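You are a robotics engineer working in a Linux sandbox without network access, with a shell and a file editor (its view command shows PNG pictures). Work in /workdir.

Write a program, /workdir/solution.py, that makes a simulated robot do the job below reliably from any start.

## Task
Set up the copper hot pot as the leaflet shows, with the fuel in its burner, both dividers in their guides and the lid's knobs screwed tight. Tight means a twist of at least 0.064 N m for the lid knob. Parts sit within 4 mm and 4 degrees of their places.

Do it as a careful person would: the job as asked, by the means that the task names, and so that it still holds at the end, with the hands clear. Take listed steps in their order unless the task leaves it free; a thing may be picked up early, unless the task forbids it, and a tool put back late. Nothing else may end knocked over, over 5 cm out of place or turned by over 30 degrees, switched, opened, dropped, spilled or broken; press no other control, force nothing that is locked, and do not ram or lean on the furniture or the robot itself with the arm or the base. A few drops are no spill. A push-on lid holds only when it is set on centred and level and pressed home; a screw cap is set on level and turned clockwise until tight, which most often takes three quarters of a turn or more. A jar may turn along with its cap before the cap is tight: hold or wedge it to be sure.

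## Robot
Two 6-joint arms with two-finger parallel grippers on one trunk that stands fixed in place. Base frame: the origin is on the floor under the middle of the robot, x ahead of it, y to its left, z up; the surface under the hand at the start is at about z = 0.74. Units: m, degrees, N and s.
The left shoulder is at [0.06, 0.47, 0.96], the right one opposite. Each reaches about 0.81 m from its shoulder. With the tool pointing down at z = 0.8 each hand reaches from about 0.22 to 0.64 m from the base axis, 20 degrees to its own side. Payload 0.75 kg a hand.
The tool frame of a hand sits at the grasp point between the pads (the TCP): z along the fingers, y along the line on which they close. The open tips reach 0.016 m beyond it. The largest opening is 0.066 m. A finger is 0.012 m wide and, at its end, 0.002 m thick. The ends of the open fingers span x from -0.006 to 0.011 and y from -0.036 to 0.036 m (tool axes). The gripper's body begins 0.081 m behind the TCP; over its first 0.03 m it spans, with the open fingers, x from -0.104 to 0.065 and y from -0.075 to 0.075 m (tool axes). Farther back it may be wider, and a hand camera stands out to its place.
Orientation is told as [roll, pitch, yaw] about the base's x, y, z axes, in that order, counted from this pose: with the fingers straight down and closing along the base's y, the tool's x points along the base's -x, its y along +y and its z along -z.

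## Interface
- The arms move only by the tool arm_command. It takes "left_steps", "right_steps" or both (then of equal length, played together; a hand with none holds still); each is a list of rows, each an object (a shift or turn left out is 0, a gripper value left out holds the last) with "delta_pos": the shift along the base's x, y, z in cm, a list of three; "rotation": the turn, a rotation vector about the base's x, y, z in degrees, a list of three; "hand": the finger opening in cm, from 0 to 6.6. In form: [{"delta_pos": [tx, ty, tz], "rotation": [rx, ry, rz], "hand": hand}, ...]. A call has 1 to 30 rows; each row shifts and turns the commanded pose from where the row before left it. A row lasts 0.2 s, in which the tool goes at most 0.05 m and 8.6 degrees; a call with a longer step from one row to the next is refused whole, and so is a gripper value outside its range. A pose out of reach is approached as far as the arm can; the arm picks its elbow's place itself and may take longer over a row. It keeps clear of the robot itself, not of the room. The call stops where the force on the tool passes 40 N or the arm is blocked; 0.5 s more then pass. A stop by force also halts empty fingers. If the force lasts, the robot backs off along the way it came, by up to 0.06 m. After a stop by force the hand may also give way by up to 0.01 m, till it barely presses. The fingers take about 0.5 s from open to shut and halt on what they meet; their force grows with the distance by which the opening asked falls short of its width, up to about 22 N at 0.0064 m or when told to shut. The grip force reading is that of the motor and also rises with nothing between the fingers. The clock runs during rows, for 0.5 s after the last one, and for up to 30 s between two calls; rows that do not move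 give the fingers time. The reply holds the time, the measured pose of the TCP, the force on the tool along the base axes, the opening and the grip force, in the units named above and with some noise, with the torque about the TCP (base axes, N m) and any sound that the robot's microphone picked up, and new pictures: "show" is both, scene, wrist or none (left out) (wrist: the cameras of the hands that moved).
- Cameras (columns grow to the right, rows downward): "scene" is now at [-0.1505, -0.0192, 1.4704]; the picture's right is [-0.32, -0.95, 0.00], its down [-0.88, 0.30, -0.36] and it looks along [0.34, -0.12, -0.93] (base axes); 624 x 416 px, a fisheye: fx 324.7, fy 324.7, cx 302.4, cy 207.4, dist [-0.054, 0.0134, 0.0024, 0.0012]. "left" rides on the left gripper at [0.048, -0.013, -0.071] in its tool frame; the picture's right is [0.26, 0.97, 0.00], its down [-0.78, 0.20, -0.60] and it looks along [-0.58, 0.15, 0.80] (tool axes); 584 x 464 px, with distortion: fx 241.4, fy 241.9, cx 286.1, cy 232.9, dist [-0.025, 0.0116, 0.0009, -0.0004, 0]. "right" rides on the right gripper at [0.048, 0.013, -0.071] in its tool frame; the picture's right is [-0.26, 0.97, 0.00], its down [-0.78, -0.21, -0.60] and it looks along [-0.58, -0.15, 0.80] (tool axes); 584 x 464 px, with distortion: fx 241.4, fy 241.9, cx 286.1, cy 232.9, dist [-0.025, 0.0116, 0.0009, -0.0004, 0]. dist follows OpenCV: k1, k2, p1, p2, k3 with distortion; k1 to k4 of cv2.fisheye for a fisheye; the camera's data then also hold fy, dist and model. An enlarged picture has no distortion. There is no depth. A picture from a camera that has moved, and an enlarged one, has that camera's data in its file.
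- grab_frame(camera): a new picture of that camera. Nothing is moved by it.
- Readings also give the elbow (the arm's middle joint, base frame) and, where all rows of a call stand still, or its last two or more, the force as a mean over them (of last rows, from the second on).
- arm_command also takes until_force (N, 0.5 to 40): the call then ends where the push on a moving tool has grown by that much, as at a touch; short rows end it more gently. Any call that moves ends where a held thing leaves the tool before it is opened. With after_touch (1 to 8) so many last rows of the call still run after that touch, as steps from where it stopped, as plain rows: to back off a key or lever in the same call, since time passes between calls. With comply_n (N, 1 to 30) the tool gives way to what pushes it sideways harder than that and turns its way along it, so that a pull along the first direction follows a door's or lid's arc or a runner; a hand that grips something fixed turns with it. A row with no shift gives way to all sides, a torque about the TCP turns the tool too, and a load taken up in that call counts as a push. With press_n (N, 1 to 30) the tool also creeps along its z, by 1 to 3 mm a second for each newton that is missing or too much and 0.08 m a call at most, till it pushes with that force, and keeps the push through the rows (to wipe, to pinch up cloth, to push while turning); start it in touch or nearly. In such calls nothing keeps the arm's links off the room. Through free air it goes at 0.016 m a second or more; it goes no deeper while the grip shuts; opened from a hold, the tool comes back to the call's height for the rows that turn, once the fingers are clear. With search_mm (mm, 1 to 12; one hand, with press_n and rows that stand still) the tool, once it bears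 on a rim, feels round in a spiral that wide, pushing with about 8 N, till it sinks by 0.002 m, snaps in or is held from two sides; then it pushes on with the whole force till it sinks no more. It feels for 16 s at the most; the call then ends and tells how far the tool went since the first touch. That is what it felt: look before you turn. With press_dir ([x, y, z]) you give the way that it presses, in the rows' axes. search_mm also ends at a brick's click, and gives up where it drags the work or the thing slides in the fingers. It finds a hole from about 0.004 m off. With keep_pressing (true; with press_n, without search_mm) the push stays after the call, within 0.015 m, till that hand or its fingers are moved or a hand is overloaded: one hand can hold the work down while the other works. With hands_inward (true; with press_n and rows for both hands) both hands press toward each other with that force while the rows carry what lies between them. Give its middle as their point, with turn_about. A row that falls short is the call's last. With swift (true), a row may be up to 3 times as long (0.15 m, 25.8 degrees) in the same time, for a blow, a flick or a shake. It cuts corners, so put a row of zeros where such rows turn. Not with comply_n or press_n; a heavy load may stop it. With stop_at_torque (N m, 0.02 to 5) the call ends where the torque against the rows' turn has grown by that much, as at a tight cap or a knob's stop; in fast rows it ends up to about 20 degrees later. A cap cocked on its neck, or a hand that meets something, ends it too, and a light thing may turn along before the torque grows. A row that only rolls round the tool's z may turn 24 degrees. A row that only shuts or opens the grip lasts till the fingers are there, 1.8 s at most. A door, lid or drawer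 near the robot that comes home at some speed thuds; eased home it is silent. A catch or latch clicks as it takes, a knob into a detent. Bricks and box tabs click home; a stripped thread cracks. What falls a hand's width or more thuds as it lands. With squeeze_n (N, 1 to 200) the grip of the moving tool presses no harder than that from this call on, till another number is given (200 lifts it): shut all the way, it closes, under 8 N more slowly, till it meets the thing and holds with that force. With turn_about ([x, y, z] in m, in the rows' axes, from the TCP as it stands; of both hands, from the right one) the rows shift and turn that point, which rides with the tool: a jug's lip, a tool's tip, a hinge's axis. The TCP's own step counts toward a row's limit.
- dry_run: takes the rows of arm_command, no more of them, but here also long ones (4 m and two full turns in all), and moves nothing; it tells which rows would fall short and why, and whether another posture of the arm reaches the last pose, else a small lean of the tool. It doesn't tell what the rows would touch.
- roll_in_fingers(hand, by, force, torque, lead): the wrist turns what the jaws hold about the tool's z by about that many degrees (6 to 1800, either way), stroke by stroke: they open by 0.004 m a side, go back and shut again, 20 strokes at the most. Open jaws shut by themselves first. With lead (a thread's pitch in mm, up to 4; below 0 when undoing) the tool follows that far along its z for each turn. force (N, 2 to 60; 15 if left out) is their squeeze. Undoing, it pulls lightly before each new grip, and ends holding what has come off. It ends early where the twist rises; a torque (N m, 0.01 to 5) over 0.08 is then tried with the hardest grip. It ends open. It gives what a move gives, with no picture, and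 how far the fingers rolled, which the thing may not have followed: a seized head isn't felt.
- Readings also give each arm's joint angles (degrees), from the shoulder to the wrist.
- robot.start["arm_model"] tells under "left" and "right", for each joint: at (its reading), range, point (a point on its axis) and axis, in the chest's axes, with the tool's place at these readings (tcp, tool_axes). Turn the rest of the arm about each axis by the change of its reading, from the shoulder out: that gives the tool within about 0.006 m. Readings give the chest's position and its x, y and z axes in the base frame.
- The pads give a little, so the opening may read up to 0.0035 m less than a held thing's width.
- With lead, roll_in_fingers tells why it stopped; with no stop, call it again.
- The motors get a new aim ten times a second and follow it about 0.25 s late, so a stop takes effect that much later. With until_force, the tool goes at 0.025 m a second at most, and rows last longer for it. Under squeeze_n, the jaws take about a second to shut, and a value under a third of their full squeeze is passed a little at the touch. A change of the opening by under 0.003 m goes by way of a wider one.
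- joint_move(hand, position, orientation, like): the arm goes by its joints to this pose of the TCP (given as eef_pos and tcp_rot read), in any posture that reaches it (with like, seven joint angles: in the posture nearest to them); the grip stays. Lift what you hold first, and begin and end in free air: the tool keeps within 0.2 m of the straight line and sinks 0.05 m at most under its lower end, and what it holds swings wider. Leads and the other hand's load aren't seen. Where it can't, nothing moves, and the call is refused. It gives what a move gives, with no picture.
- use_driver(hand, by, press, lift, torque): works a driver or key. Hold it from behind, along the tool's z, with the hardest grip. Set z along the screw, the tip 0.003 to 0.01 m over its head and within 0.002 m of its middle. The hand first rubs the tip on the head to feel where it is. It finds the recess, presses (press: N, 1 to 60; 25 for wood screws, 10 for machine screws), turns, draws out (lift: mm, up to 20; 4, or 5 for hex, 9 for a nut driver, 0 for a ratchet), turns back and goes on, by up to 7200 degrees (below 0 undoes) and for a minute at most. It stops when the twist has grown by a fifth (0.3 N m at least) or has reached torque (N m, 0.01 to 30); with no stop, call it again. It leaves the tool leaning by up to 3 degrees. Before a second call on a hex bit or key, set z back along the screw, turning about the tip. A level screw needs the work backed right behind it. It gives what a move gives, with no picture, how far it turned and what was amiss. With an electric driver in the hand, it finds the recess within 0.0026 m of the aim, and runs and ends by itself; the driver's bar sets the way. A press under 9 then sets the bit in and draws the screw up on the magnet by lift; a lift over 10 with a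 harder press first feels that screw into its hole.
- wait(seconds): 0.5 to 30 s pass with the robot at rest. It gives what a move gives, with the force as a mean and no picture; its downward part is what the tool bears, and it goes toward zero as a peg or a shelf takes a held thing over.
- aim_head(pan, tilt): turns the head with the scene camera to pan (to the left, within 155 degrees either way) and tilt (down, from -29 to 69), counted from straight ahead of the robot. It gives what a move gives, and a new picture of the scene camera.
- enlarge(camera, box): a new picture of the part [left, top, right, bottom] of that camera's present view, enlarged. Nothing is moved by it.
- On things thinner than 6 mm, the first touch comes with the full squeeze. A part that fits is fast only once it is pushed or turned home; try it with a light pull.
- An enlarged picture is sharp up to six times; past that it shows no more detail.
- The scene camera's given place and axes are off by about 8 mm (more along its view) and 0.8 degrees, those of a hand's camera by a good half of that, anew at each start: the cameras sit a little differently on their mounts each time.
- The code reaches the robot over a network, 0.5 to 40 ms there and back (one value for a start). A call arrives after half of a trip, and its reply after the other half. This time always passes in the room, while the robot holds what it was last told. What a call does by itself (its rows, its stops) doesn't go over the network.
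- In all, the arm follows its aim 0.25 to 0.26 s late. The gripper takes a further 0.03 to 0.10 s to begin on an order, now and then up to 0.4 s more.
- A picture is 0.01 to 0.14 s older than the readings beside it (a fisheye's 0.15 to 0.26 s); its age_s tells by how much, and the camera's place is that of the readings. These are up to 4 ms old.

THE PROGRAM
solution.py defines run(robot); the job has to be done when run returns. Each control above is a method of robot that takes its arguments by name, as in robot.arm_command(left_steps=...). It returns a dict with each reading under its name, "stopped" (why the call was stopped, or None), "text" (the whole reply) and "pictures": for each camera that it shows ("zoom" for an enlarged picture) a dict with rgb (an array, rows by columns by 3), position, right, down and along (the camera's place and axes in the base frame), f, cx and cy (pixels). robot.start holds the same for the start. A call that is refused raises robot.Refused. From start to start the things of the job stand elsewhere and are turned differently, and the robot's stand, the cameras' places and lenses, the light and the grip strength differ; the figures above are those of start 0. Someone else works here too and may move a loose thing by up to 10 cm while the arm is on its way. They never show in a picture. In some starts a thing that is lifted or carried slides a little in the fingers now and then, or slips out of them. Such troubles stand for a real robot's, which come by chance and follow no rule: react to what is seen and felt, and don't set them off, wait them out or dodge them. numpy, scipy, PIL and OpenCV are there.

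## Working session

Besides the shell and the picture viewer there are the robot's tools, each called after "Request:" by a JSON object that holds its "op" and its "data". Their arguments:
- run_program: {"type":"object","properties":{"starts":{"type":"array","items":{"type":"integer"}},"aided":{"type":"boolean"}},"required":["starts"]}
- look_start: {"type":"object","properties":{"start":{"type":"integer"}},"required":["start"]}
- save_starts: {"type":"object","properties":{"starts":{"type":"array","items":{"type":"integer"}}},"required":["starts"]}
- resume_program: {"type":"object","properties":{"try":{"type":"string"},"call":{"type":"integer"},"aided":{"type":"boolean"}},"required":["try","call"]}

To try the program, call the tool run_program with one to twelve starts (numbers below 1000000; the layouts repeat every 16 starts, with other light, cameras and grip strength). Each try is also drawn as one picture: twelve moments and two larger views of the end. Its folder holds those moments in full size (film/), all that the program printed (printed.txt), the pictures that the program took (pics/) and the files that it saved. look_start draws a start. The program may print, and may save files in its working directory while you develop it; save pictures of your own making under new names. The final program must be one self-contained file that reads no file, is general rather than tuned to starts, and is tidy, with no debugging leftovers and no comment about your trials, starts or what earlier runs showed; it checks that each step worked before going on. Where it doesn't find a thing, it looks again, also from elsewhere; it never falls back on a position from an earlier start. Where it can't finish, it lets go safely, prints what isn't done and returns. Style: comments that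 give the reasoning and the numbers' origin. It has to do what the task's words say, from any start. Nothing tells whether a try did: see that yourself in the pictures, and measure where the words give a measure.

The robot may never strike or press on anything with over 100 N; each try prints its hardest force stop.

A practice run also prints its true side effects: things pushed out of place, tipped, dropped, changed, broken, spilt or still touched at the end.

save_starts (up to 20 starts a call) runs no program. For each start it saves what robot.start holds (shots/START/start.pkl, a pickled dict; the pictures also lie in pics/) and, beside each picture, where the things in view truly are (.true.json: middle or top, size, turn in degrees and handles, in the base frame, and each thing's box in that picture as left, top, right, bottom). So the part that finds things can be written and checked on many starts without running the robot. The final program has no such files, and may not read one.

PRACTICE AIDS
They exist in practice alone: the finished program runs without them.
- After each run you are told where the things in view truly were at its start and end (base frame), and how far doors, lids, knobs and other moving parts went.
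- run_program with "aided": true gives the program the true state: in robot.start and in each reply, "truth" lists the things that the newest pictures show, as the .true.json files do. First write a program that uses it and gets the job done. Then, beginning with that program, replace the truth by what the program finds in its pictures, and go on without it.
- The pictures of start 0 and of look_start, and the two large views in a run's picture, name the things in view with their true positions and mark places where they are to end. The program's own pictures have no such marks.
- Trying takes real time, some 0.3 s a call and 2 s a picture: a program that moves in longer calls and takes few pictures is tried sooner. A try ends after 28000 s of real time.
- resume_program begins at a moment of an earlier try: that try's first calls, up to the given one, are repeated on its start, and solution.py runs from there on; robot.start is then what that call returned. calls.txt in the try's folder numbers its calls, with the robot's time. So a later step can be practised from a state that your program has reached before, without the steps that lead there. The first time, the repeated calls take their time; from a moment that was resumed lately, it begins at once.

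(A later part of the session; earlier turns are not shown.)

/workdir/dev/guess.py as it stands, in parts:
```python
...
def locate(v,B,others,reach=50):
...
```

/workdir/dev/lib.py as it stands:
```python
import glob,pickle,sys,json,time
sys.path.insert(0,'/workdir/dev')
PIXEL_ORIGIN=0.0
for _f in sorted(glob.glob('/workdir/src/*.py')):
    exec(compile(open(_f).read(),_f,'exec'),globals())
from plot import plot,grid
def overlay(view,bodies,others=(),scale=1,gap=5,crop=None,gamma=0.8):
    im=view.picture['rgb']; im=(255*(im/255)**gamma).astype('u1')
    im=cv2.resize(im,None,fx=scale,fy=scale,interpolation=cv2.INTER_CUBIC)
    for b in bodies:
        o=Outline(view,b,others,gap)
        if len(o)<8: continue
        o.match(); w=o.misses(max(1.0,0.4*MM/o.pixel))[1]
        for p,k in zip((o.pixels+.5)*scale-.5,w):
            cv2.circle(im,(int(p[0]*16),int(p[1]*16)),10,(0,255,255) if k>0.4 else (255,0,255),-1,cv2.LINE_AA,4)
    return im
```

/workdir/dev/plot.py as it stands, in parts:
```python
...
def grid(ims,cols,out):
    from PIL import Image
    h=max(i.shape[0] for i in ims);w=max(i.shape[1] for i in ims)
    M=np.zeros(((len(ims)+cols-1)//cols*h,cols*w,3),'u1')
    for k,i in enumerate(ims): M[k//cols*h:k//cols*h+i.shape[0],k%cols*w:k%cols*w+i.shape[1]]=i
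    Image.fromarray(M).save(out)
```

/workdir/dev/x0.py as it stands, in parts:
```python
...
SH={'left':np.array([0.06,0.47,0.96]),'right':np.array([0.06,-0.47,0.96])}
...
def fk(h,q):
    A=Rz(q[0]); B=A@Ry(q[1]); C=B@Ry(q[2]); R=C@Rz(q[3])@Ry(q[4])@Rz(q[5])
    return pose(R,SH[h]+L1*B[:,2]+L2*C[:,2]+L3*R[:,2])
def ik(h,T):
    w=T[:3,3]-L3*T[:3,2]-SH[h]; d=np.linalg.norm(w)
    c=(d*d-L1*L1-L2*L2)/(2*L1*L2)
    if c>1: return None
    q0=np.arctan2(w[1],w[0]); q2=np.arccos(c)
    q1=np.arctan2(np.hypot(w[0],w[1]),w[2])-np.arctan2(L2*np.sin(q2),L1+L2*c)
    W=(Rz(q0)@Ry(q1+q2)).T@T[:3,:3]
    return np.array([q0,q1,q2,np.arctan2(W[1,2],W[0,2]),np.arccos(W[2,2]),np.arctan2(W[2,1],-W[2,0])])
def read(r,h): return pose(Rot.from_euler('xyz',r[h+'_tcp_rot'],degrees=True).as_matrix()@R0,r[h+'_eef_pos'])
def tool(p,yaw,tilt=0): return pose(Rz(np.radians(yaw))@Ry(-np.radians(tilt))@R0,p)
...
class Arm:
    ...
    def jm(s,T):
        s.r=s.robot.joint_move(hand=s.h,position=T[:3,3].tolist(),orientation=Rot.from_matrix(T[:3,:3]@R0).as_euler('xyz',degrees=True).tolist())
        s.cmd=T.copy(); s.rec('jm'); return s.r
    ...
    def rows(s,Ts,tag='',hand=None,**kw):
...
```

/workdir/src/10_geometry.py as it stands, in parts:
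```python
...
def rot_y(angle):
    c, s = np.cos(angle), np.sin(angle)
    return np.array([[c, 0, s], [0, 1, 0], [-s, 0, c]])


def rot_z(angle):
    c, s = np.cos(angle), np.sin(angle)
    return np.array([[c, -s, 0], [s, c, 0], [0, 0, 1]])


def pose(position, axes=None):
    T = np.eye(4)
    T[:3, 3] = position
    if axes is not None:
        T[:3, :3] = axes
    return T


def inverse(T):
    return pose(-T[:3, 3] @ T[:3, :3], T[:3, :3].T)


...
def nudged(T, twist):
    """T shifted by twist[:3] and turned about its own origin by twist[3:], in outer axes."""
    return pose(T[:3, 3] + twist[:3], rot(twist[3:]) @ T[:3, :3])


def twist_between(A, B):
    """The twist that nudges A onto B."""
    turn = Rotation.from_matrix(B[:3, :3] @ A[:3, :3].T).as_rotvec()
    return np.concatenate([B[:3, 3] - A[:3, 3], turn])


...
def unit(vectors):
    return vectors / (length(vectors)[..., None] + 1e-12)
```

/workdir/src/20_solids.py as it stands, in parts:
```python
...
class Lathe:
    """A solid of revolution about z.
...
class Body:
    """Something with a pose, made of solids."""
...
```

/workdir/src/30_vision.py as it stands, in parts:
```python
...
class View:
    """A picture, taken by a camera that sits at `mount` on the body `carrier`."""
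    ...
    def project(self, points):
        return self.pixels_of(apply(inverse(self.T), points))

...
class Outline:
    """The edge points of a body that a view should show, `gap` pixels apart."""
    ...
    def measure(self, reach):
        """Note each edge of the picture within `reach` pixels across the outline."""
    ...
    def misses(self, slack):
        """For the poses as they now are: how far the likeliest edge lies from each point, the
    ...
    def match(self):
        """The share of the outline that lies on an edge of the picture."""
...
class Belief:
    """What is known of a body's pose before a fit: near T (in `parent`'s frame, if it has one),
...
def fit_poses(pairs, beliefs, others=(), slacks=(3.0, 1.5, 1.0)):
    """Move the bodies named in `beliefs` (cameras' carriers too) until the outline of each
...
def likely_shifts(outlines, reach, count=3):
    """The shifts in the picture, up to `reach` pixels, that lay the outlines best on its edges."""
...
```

View /workdir/pics/m.png

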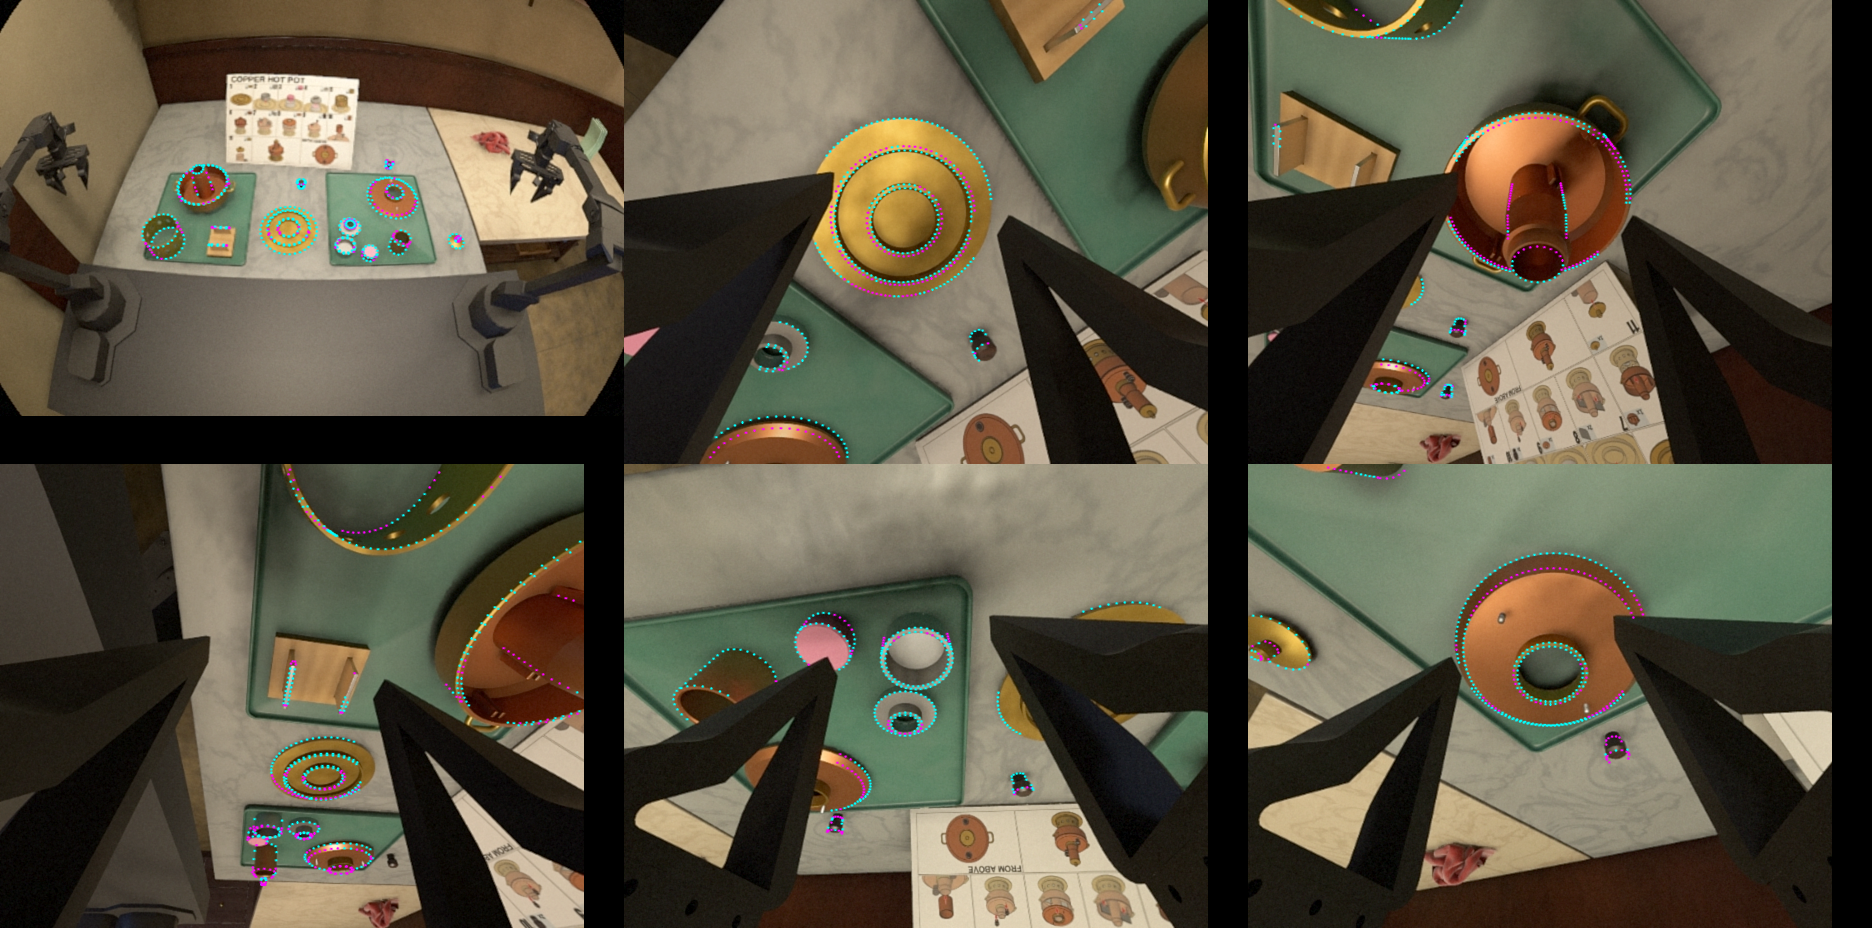

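```bash
cd /workdir/dev; cat > fing.py <<'E'
from lib import *
from scipy.optimize import least_squares
def nominal(h):
    s=1 if h=='right' else -1
    al=unit(np.array([-0.5773,-0.1533*s,0.802])); ri=np.array([-0.2565*s,0.9665,0]); ri=unit(ri-al*(ri@al))
    return pose([0.048,0.013*s,-0.071],np.stack([ri,np.cross(al,ri),al],1))
def lines(q,op):
    w,ya,yb,ax,ay,bx,by,dz=q; h=op/MM/2; L=[]
    for s in (-1,1):
        A=np.array([2+w/2,s*(h+ya),16]);B=np.array([2-w/2,s*(h+yb),16+dz]); a=np.array([ax,s*ay,-1]); b=np.array([-bx,s*by,-1])
        A2=A.copy(); A2[1]=B[1]
        L+=[(A+1*a,A+22*a),(B+1*b,B+22*b),(A2*.85+B*.15,A2*.15+B*.85)]
    return L
q0=np.array([8,1.5,0,0.26,0.42,0.38,0.085,0]); q=q0.copy()
D=[]
for s in range(16):
    st=pickle.load(open(f'/workdir/shots/{s}/start.pkl','rb'))
    for h in ('left','right'):
        pics=[(st['pictures'][h],0.066)]
        if s in (0,5):
            sh=pickle.load(open(f'/workdir/runs/007_start{s}/shots.pkl','rb'))[1]
            pics+=[(x['pics'][0],x['opening']) for x in sh if x['h']==h and x['name']=='fingers' and 0.01<x['opening']<0.06]+[(x['pics'][0],0.066) for x in sh if x['h']==h][:6:2]
        D.append(dict(s=s,h=h,pics=pics,c=Body(nominal(h))))
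for d in D:
    d['v']=[View(p,d['c'],np.eye(4)) for p,o in d['pics']]
for it in range(4):
    obs=[]
    for k,d in enumerate(D):
        F=[Body(np.eye(4),[Rod(*l) for l in lines(q,o)]) for p,o in d['pics']]; N=nominal(d['h'])
        if it<2:
            best=None
            for dz in (-8,-4,0,4,8):
                d['c'].T=T1=N@pose([0,0,dz*MM]); o=Outline(d['v'][0],F[0],gap=2)
                for sft in likely_shifts([o],40,2):
                    d['c'].T=T1@pose([*(-sft*0.095/241),0])
                    fit_poses([(d['v'][0],F[0])],[Belief(d['c'],6,0.6,N)],slacks=(5,3,1.5,1))
                    m=Outline(d['v'][0],F[0],gap=2).match()
                    if best is None or m>best[0]: best=(m,d['c'].T)
            d['c'].T=best[1]
        fit_poses(list(zip(d['v'],F)),[Belief(d['c'],6,0.6,N)])
        d['m']=[]
        for v,f,(p,op) in zip(d['v'],F,d['pics']):
            o=Outline(v,f,gap=3); d['m'].append(round(o.match(),2)); o.measure(4); miss,w,_,_=o.misses(2)
            g=w>0.4; obs.append((k,v,op,o.curve[g],(o.pixels+miss[:,None]*o.normals)[g]))
    def res(x):
        R=[(x[:8]-q0)/[1,.5,.05,.05,.05,.05,.03,.5]*.3]
        for k,d in enumerate(D):
            tw=x[8+6*k:14+6*k]; d['c'].T=nudged(nominal(d['h']),tw*([MM]*3+[DEG]*3)); R.append(tw/[4,4,4,.4,.4,.4])
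        for k,v,op,cu,px in obs:
            e=np.array(lines(x[:8],op))*MM; U=v.project(e)[cu]; t=unit(U[:,1]-U[:,0]); r=px-U[:,0]; R.append(r[:,0]*t[:,1]-r[:,1]*t[:,0])
        return np.concatenate(R)
    x0=np.concatenate([q]+[twist_between(nominal(d['h']),d['c'].T)/([MM]*3+[DEG]*3) for d in D])
    r=least_squares(res,x0,loss='soft_l1',max_nfev=6); res(r.x); q=r.x[:8]; print(np.round(q,3),np.sqrt(np.mean(r.fun**2)))
X=r.x[8:].reshape(-1,6)
for d,x in list(zip(D,X))[:12]: print(d['s'],d['h'],np.round(x,1),d['m'])
print([d['m'][0] for d in D]); print(X[::2].mean(0).round(2),X[1::2].mean(0).round(2),X.std(0).round(2))
ims=[]
for d in (D[0],D[1]):
    for j in (0,2):
        F=Body(np.eye(4),[Rod(*l) for l in lines(q,d['pics'][j][1])]); ims.append(overlay(d['v'][j],[F],scale=2,gap=3,gamma=.6)[240:560,260:900])
grid(ims,2,'/workdir/pics/m.png')
E
time python3 fing.py
```

```text
[ 9.805  1.906  0.02   0.205  0.425  0.353  0.094 -0.019] 0.22671030697138417
[9.830e+00 1.952e+00 8.000e-03 2.040e-01 4.250e-01 3.530e-01 9.500e-02
 1.500e-02] 0.2148364985128999
[9.835e+00 1.955e+00 8.000e-03 2.040e-01 4.250e-01 3.530e-01 9.500e-02
 2.500e-02] 0.20812800561735656
[9.834e+00 1.959e+00 8.000e-03 2.040e-01 4.250e-01 3.530e-01 9.500e-02
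 2.700e-02] 0.20818052561433198
0 left [-3.1 -3.3  8.4 -0.   0.3 -0. ] [0.91, 0.96, 0.91, 0.94, 0.98, 0.86, 0.9]
0 right [-4.6 -0.7 -2.9  0.1 -0.4 -0.1] [0.83, 0.84, 0.88, 0.93, 0.91, 0.82, 0.9]
1 left [-2.4  1.3 -4.6  0.1 -0.1 -0.5] [0.89]
1 right [ 0.9  3.8 -0.8  0.1  0.1 -0.2] [0.97]
2 left [-4.7 -3.3 -3.5 -0.   0.  -0. ] [0.87]
2 right [-3.  -1.8  5.9  0.1  0.1  0.4] [0.92]
3 left [ 0.4 -3.6 -3.3 -0.   0.2  0.1] [0.8]
3 right [-1.2  1.  -0.8 -0.2 -0.1  0.3] [0.87]
4 left [ 0.9 -3.2  1.1 -0.  -0.1 -0.2] [0.68]
4 right [ 4.5  3.5  0.6  0.1  0.1 -0.2] [0.85]
5 left [-3.9  4.2 -1.3  0.2 -0.1 -0.4] [0.88, 0.97, 0.96, 0.92, 0.99, 0.92, 0.93]
5 right [-6.5 -0.2  2.7  0.1 -0.5 -0.1] [0.94, 0.8, 0.83, 0.88, 0.9, 0.94, 0.97]
[0.91, 0.83, 0.89, 0.97, 0.87, 0.92, 0.8, 0.87, 0.68, 0.85, 0.88, 0.94, 0.96, 0.91, 0.85, 0.89, 0.78, 0.9, 0.88, 0.85, 0.81, 0.92, 0.94, 0.9, 0.79, 0.91, 0.88, 0.96, 0.9, 0.92, 0.81, 0.93]
[-1.88 -0.48 -1.76 -0.    0.   -0.07] [-1.95 -0.22  1.06  0.02 -0.06  0.03] [3.36 2.66 4.5  0.09 0.18 0.24]
real	0m55.055s
user	0m57.759s
sys	0m0.912s
```

View /workdir/pics/m.png

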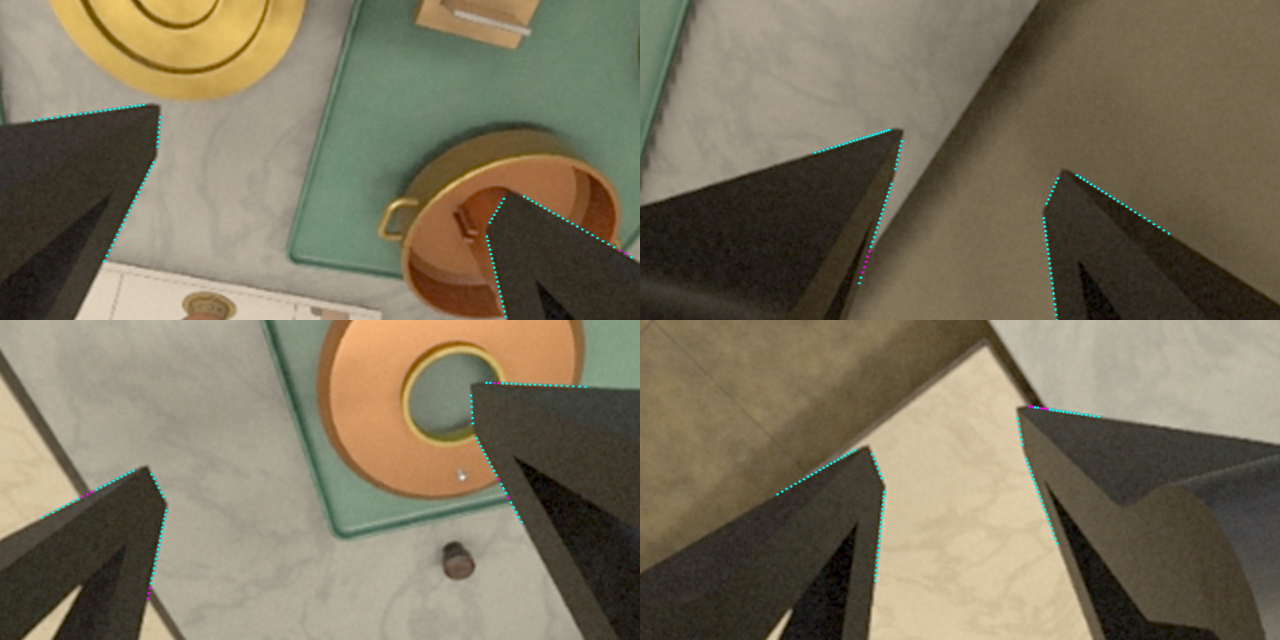

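```bash
cd /workdir
cat > solution.py <<'E'
import sys,time; sys.path.insert(0,'/workdir/dev')
from x0 import *
D=np.pi/180
def tw(A,B): return np.r_[B[:3,3]-A[:3,3],Rot.from_matrix(B[:3,:3]@A[:3,:3].T).as_rotvec()]
def run(robot):
    log=[]; t0=time.time(); h='left'; rng=np.random.default_rng(1)
    a=Arm(robot,h,log)
    T0=tool([0.33,0.05,0.88],-57+80)
    a.jm(T0)
    half=np.array([0.17,1.35,0.15,0.22,0.3,0.25])*D
    rest=ik(h,read(a.r,h))-np.array([0,1.5,0,0,0.2,0])*D
    a.rows([fk(h,rest)])
    for name,n,k,relax in (('A',1,[.6,.9,.6,.6,.6,.6],0),('B',1,[1,1,1,1,1,1],1),('C',2,[.9,.95,.9,.9,.9,.9],1),('D',1,[1.8,1.15,1.8,1.8,1.8,1.8],1)):
        its=[];fin=[];drift=[]
        for trial in range(10):
            T=T0.copy(); T[:3,3]+=rng.uniform(-3e-3,3e-3,3); hist=[]
            for it in range(13):
                R=read(a.r,h); q=ik(h,R); e=tw(R,T); hist.append(np.hypot(*e[:2])*1e3)
                if (np.hypot(*e[:2])<0.4e-3 and abs(e[2])<1.2e-3) or it==12: break
                J=np.array([tw(fk(h,q),fk(h,q+1e-5*v))/1e-5 for v in np.eye(6)]).T
                W=1/np.array([.2e-3,.2e-3,.6e-3,1*D,1*D,.6*D]); P=1/(np.array([.5,.25,1,1,1,2])*D)
                dq=np.linalg.lstsq(np.vstack([J*W[:,None],np.diag(P)]),np.r_[e*W,np.zeros(6)],rcond=None)[0]
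                if abs(e[2])<0.9e-3 and abs(dq[1])<0.12*D:
                    P[1]*=100; dq=np.linalg.lstsq(np.vstack([J*W[:,None],np.diag(P)]),np.r_[e*W,np.zeros(6)],rcond=None)[0]
                rest=rest+0.85*dq
                push=rest+np.clip(dq/(0.04*D),-1,1)*half*k
                a.rows([fk(h,push)]*n+[fk(h,rest)]*relax,tag=name)
            its.append(it); fin.append(round(hist[-1],1))
            a.rows([a.cmd]*5); drift.append(round(np.linalg.norm(tw(R,read(a.r,h))[:2])*1e3,1))
        print(name,its,[float(x) for x in fin],'drift',[float(x) for x in drift],round(time.time()-t0))
    pickle.dump(log,open('log.pkl','wb'))
E
```

```text
(no output)
```

Request:
{"op": "run_program", "data": {"starts": [0,5], "aided": true}}

```text
start 0: the program ran to its end; ended at 311 s after 305 calls; force stops 0; side effects: none; picture: runs/009_start0/film.png
truly, at the start (base frame, m): hot pot base middle [0.374, 0.026, 0.747], turned -11.0 degrees; burner cup middle [0.306, -0.128, 0.759], turned -90.0 degrees; fuel tablet middle [0.292, -0.196, 0.755], turned -70.0 degrees; flame ring middle [0.378, -0.147, 0.756], turned -2.0 degrees; pot stand middle [0.316, 0.381, 0.778], turned -1.0 degrees; copper pot middle [0.493, 0.29, 0.804], turned -90.0 degrees; broth divider middle [0.292, 0.211, 0.765], turned -90.0 degrees; broth divider middle [0.348, 0.211, 0.765], turned -90.0 degrees; copper lid middle [0.494, -0.295, 0.76], turned -90.0 degrees; chimney pipe middle [0.316, -0.282, 0.77], turned -90.0 degrees; chimney cap middle [0.33, -0.477, 0.754], turned 174.0 degrees; lid knob middle [0.536, -0.008, 0.753], turned -102.0 degrees; lid knob middle [0.633, -0.305, 0.753], turned 144.0 degrees; burner tray middle [0.426, -0.24, 0.746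], turned -90.0 degrees; pot tray middle [0.421, 0.291, 0.748], turned -90.0 degrees; hot pot leaflet middle [0.721, 0.031, 0.873], turned -94.0 degrees
truly, at the end (base frame, m): hot pot base middle [0.374, 0.026, 0.747], turned -11.0 degrees; burner cup middle [0.306, -0.128, 0.759], turned -90.0 degrees; fuel tablet middle [0.292, -0.196, 0.755], turned -70.0 degrees; flame ring middle [0.378, -0.147, 0.756], turned -2.0 degrees; pot stand middle [0.316, 0.381, 0.778], turned -1.0 degrees; copper pot middle [0.493, 0.29, 0.804], turned -90.0 degrees; broth divider middle [0.292, 0.211, 0.765], turned -90.0 degrees; broth divider middle [0.348, 0.211, 0.765], turned -90.0 degrees; copper lid middle [0.494, -0.295, 0.76], turned -90.0 degrees; chimney pipe middle [0.316, -0.282, 0.77], turned -90.0 degrees; chimney cap middle [0.33, -0.477, 0.754], turned 174.0 degrees; lid knob middle [0.633, -0.305, 0.753], turned 144.0 degrees; burner tray middle [0.426, -0.24, 0.746], turned -90.0 degrees; pot tray middle [0.421, 0.291, 0.748], turned -90.0 degrees; hot pot leaflet middle [0.721, 0.031, 0.873], turned -94.0 degrees
A [1, 1, 7, 6, 11, 2, 3, 4, 12, 12] [0.3, 0.2, 0.3, 0.3, 0.2, 0.4, 0.1, 0.3, 0.8, 1.1] drift [0.3, 0.6, 0.2, 0.2, 1.5, 0.2, 0.4, 0.1, 0.3, 0.1] 41
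B [4, 5, 5, 10, 3, 12, 11, 3, 9, 3] [0.2, 0.4, 0.2, 0.2, 0.1, 0.4, 0.3, 0.3, 0.3, 0.1] drift [0.1, 0.3, 0.1, 0.2, 0.2, 0.1, 0.1, 0.1, 0.2, 0.2] 90
C [3, 12, 8, 12, 3, 2, 4, 2, 8, 7] [0.2, 0.7, 0.3, 0.5, 0.3, 0.4, 0.2, 0.3, 0.2, 0.2] drift [0.2, 0.1, 0.0, 0.1, 0.2, 0.3, 0.0, 0.2, 0.1, 0.1] 141
D [9, 12, 1, 7, 12, 11, 5, 5, 4, 12] [0.2, 1.8, 0.4, 0.1, 1.5, 0.2, 0.4, 0.1, 0.1, 0.4] drift [0.2, 0.3, 0.1, 0.1, 0.2, 0.2, 0.1, 0.4, 0.0, 0.1] 194

start 5: the program ran to its end; ended at 369 s after 371 calls; force stops 0; side effects: none; picture: runs/009_start5/film.png
truly, at the start (base frame, m): hot pot base middle [0.48, 0.106, 0.747], turned -77.0 degrees; burner cup middle [0.318, 0.044, 0.754], turned -22.0 degrees; fuel tablet middle [0.526, -0.1, 0.755], turned 140.0 degrees; flame ring middle [0.386, -0.089, 0.756], turned 88.0 degrees; pot stand middle [0.353, 0.487, 0.778], turned 136.0 degrees; copper pot middle [0.527, 0.391, 0.804], turned -94.0 degrees; broth divider middle [0.321, 0.326, 0.765], turned -94.0 degrees; broth divider middle [0.377, 0.322, 0.765], turned -94.0 degrees; copper lid middle [0.544, -0.245, 0.76], turned -90.0 degrees; chimney pipe middle [0.366, -0.232, 0.77], turned -90.0 degrees; chimney cap middle [0.425, -0.426, 0.754], turned -57.0 degrees; lid knob middle [0.588, -0.133, 0.758], turned -163.0 degrees; lid knob middle [0.431, -0.201, 0.758], turned -63.0 degrees; burner tray middle [0.476, -0.19, 0.746], turned -90.0 degrees; pot tray middle [0.455, 0.397, 0.748], turned -94.0 degrees
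truly, at the end (base frame, m): hot pot base middle [0.48, 0.106, 0.747], turned -77.0 degrees; burner cup middle [0.318, 0.044, 0.754], turned -22.0 degrees; fuel tablet middle [0.526, -0.1, 0.755], turned 140.0 degrees; flame ring middle [0.386, -0.089, 0.756], turned 88.0 degrees; pot stand middle [0.353, 0.487, 0.778], turned 136.0 degrees; copper pot middle [0.527, 0.391, 0.804], turned -94.0 degrees; broth divider middle [0.321, 0.326, 0.765], turned -94.0 degrees; broth divider middle [0.377, 0.322, 0.765], turned -94.0 degrees; copper lid middle [0.544, -0.245, 0.76], turned -90.0 degrees; chimney pipe middle [0.366, -0.232, 0.77], turned -90.0 degrees; chimney cap middle [0.425, -0.426, 0.754], turned -57.0 degrees; lid knob middle [0.588, -0.133, 0.758], turned -163.0 degrees; lid knob middle [0.431, -0.201, 0.758], turned -63.0 degrees; burner tray middle [0.476, -0.19, 0.746], turned -90.0 degrees; pot tray middle [0.455, 0.397, 0.748], turned -94.0 degrees; hot pot leaflet middle [0.779, 0.052, 0.873], turned -96.0 degrees
A [9, 6, 12, 7, 9, 3, 12, 1, 12, 12] [0.3, 0.2, 1.0, 0.3, 0.3, 0.3, 0.9, 0.2, 0.7, 1.3] drift [0.1, 0.2, 0.3, 0.1, 0.1, 1.2, 0.5, 0.3, 0.1, 0.3] 49
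B [5, 10, 11, 8, 4, 1, 2, 7, 10, 4] [0.2, 0.2, 0.3, 0.4, 0.2, 0.2, 0.4, 0.4, 0.3, 0.2] drift [0.2, 0.1, 0.1, 0.1, 0.0, 0.1, 0.1, 0.0, 0.1, 0.1] 96
C [9, 7, 12, 12, 12, 11, 12, 2, 9, 12] [0.3, 0.4, 1.1, 1.3, 1.2, 0.3, 0.7, 0.3, 0.4, 0.5] drift [0.0, 0.1, 0.3, 0.1, 0.1, 0.3, 0.2, 0.1, 0.2, 0.1] 172
D [12, 1, 12, 12, 12, 12, 2, 12, 3, 8] [2.1, 0.4, 2.0, 1.1, 2.3, 4.0, 0.3, 2.7, 0.2, 0.4] drift [0.3, 0.2, 0.1, 0.2, 0.3, 0.3, 0.2, 0.3, 0.4, 0.0] 229
```

```bash
cd /workdir/dev
python3 - <<'E'
import re
s=open('guess.py').read()
s=re.sub(r"'base':.*","'base':[Lathe([(0,0),(80,0),(80,4),(60,4),(60,14),(58,14),(56,11),(56,4),(31,4),(31,13),(29,13),(27,10),(27,4),(0,4)],(2,4,5,7,9,10,12))],",s)
s=re.sub(r"'pot':.*","'pot':[Lathe([(0,0),(50,0),(50,6),(70,6),(80,16),(80,56),(77,56),(77,17),(70,10),(25,10),(25,60),(21,103),(23,108),(21,110),(21,116),(18,119),(18,20),(0,20)],(5,6,8,15),(4,9,10))],",s)
s=re.sub(r"'lid':.*","'lid':[Lathe([(79,0),(82,0),(82,3),(73,12),(29,20),(29,30),(26.5,30),(26.5,16),(73,7)],(2,3,5,6))],",s)
open('guess.py','w').write(s)
E
python3 guess.py > /dev/null; cat > kinfit.py <<'E'
from lib import *
import x0
from scipy.optimize import least_squares
P=pickle.load(open('poses007.pkl','rb'))
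def levers(q):
    T=x0.fk('left',np.r_[0,q[1:]]); sh=x0.SH['left']
    el=x0.L1*np.sin(q[1]); wr=el+x0.L2*np.sin(q[1]+q[2]); g=wr+0.1*T[0,2]
    C=rot_y(q[1]+q[2]); m=np.cross(T[:3,2],-UP)
    return np.array([0,(0.3*el+0.7*g)/0.4,(g-el)/0.3,m@C[:,2],m@(C@rot_z(q[3]))[:,1],0])
def model(h,q,x):
    dq=x[:6]+x[6:12]*levers(q)+x[24:30]*q+x[30:36]*np.sin(q)+x[36:42]*np.cos(q)+x[42:48]*np.tanh(levers(q)*20)
    T=x0.fk(h,q+dq*DEG); S=pose(x0.SH[h])
    return nudged(S,x[12:18]*([MM]*3+[DEG]*3))@inverse(S)@T@nudged(np.eye(4),x[18:24]*([MM]*3+[DEG]*3))
base=np.array([3]*6+[0]*6+[3,3,3,.3,.3,.3]+[2,2,2,.5,.5,.5]+[0]*24,float)
def V(**k):
    s=base.copy()
    for n,v in k.items(): s[{'g':slice(6,12),'b':slice(12,18),'t':slice(18,24),'gain':slice(24,30),'ecc':slice(30,42),'play':slice(42,48)}[n]]=v
    return s
variants={'offs':V(),'grav':V(g=2),'tool':V(t=[15,15,15,4,4,4]),'grav+tool':V(g=2,t=[15,15,15,4,4,4]),'g+base':V(g=2,b=[15,15,15,1,1,1]),'g+t+gain':V(g=2,t=[15,15,15,4,4,4],gain=1),'g+t+play':V(g=2,t=[15,15,15,4,4,4],play=.5),'all':V(g=2,t=[15,15,15,4,4,4],b=[10,10,10,1,1,1],ecc=1,play=.3)}
for s in (0,5):
    truth,shots=pickle.load(open(f'/workdir/runs/007_start{s}/shots.pkl','rb'))
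    for h in ('left','right'):
        D=[(x0.ik(h,x['read']),P[s,i][0]) for i,x in enumerate(shots) if x['h']==h and (s,i) in P and P[s,i][2]>0.5]
        print(s,h,len(D))
        for n,sg in variants.items():
            on=sg>0
            def res(y):
                x=np.zeros(48);x[on]=y*sg[on]
                return np.concatenate([y]+[twist_between(model(h,q,x),T)/([.7*MM]*3+[.25*DEG]*3) for q,T in D])
            r=least_squares(res,np.zeros(on.sum()),loss='soft_l1',f_scale=2,max_nfev=15); e=np.abs(r.fun[on.sum():].reshape(-1,6))*([.7]*3+[.25]*3)
            x=np.zeros(48);x[on]=r.x*sg[on]
            print('  %-10s'%n,'cost %.0f'%r.cost,np.median(e,0).round(2),*( ['\n    ',x[:24].round(1).tolist()] if n=='grav+tool' else []))
E
python3 kinfit.py
```

```text
0 left 13
  offs       cost 90 [0.54 0.72 0.64 0.28 0.34 0.14]
  grav       cost 88 [0.59 0.84 0.82 0.27 0.37 0.14]
  tool       cost 82 [0.62 0.63 0.62 0.26 0.33 0.15]
  grav+tool  cost 78 [0.5  0.73 0.73 0.29 0.3  0.14] 
     [-0.8, 1.3, -0.0, 3.2, -0.4, 0.1, -0.0, -0.3, -0.1, 1.0, 0.8, 0.0, -0.1, -2.9, 14.0, 0.0, 0.7, -0.0, -2.1, -3.9, 12.0, -0.1, 0.3, 0.2]
  g+base     cost 79 [0.57 0.72 0.61 0.22 0.28 0.15]
  g+t+gain   cost 64 [0.3  0.39 0.71 0.21 0.32 0.19]
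  g+t+play   cost 78 [0.51 0.75 0.75 0.29 0.31 0.12]
  all        cost 55 [0.32 0.29 0.72 0.19 0.27 0.2 ]
0 right 22
  offs       cost 154 [0.37 0.39 0.37 0.2  0.2  0.07]
  grav       cost 153 [0.38 0.38 0.53 0.19 0.2  0.08]
  tool       cost 151 [0.41 0.34 0.39 0.19 0.19 0.07]
  grav+tool  cost 150 [0.43 0.34 0.55 0.18 0.23 0.08] 
     [0.4, 0.1, -0.5, -0.9, 0.9, 0.8, -0.0, -0.5, 0.5, -0.3, -0.2, 0.0, 4.1, 0.2, 1.2, -0.1, 0.8, 0.0, -4.2, -0.7, -3.8, 0.0, -0.2, 1.4]
  g+base     cost 148 [0.38 0.42 0.61 0.2  0.17 0.08]
  g+t+gain   cost 144 [0.42 0.35 0.76 0.18 0.23 0.09]
  g+t+play   cost 150 [0.42 0.32 0.56 0.18 0.24 0.08]
  all        cost 140 [0.5  0.43 0.8  0.18 0.21 0.09]
5 left 17
  offs       cost 97 [0.49 0.28 0.88 0.15 0.23 0.15]
  grav       cost 94 [0.33 0.32 1.11 0.12 0.22 0.13]
  tool       cost 94 [0.51 0.33 0.88 0.15 0.22 0.15]
  grav+tool  cost 91 [0.38 0.34 1.1  0.12 0.22 0.13] 
     [-1.1, -1.0, 0.7, 3.2, -2.5, 0.4, -0.0, 0.6, -0.9, 1.1, 0.8, 0.0, -6.9, -2.2, 5.3, 0.2, 1.2, -0.0, -3.0, 3.9, 0.5, 0.2, -0.0, 0.7]
  g+base     cost 85 [0.39 0.3  1.14 0.17 0.22 0.13]
  g+t+gain   cost 85 [0.25 0.43 0.82 0.15 0.21 0.13]
  g+t+play   cost 91 [0.41 0.35 1.08 0.12 0.2  0.12]
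  all        cost 71 [0.36 0.24 0.74 0.21 0.19 0.13]
5 right 18
  offs       cost 152 [0.78 0.43 0.73 0.24 0.44 0.08]
  grav       cost 152 [0.85 0.46 0.74 0.22 0.43 0.08]
  tool       cost 149 [0.82 0.43 0.74 0.24 0.45 0.08]
  grav+tool  cost 148 [0.89 0.45 0.73 0.22 0.43 0.07] 
     [-1.8, 0.6, -1.0, 6.0, 0.8, -0.7, 0.0, -0.1, 0.5, 0.7, -0.7, -0.0, 3.2, -6.9, 0.3, 0.8, 0.5, -0.0, -6.3, 0.6, 0.6, 0.1, -0.2, -1.2]
  g+base     cost 145 [0.81 0.45 0.7  0.22 0.42 0.08]
  g+t+gain   cost 147 [0.99 0.32 0.66 0.22 0.48 0.06]
  g+t+play   cost 148 [0.9  0.45 0.72 0.22 0.43 0.06]
  all        cost 137 [0.79 0.41 0.67 0.2  0.49 0.07]
```

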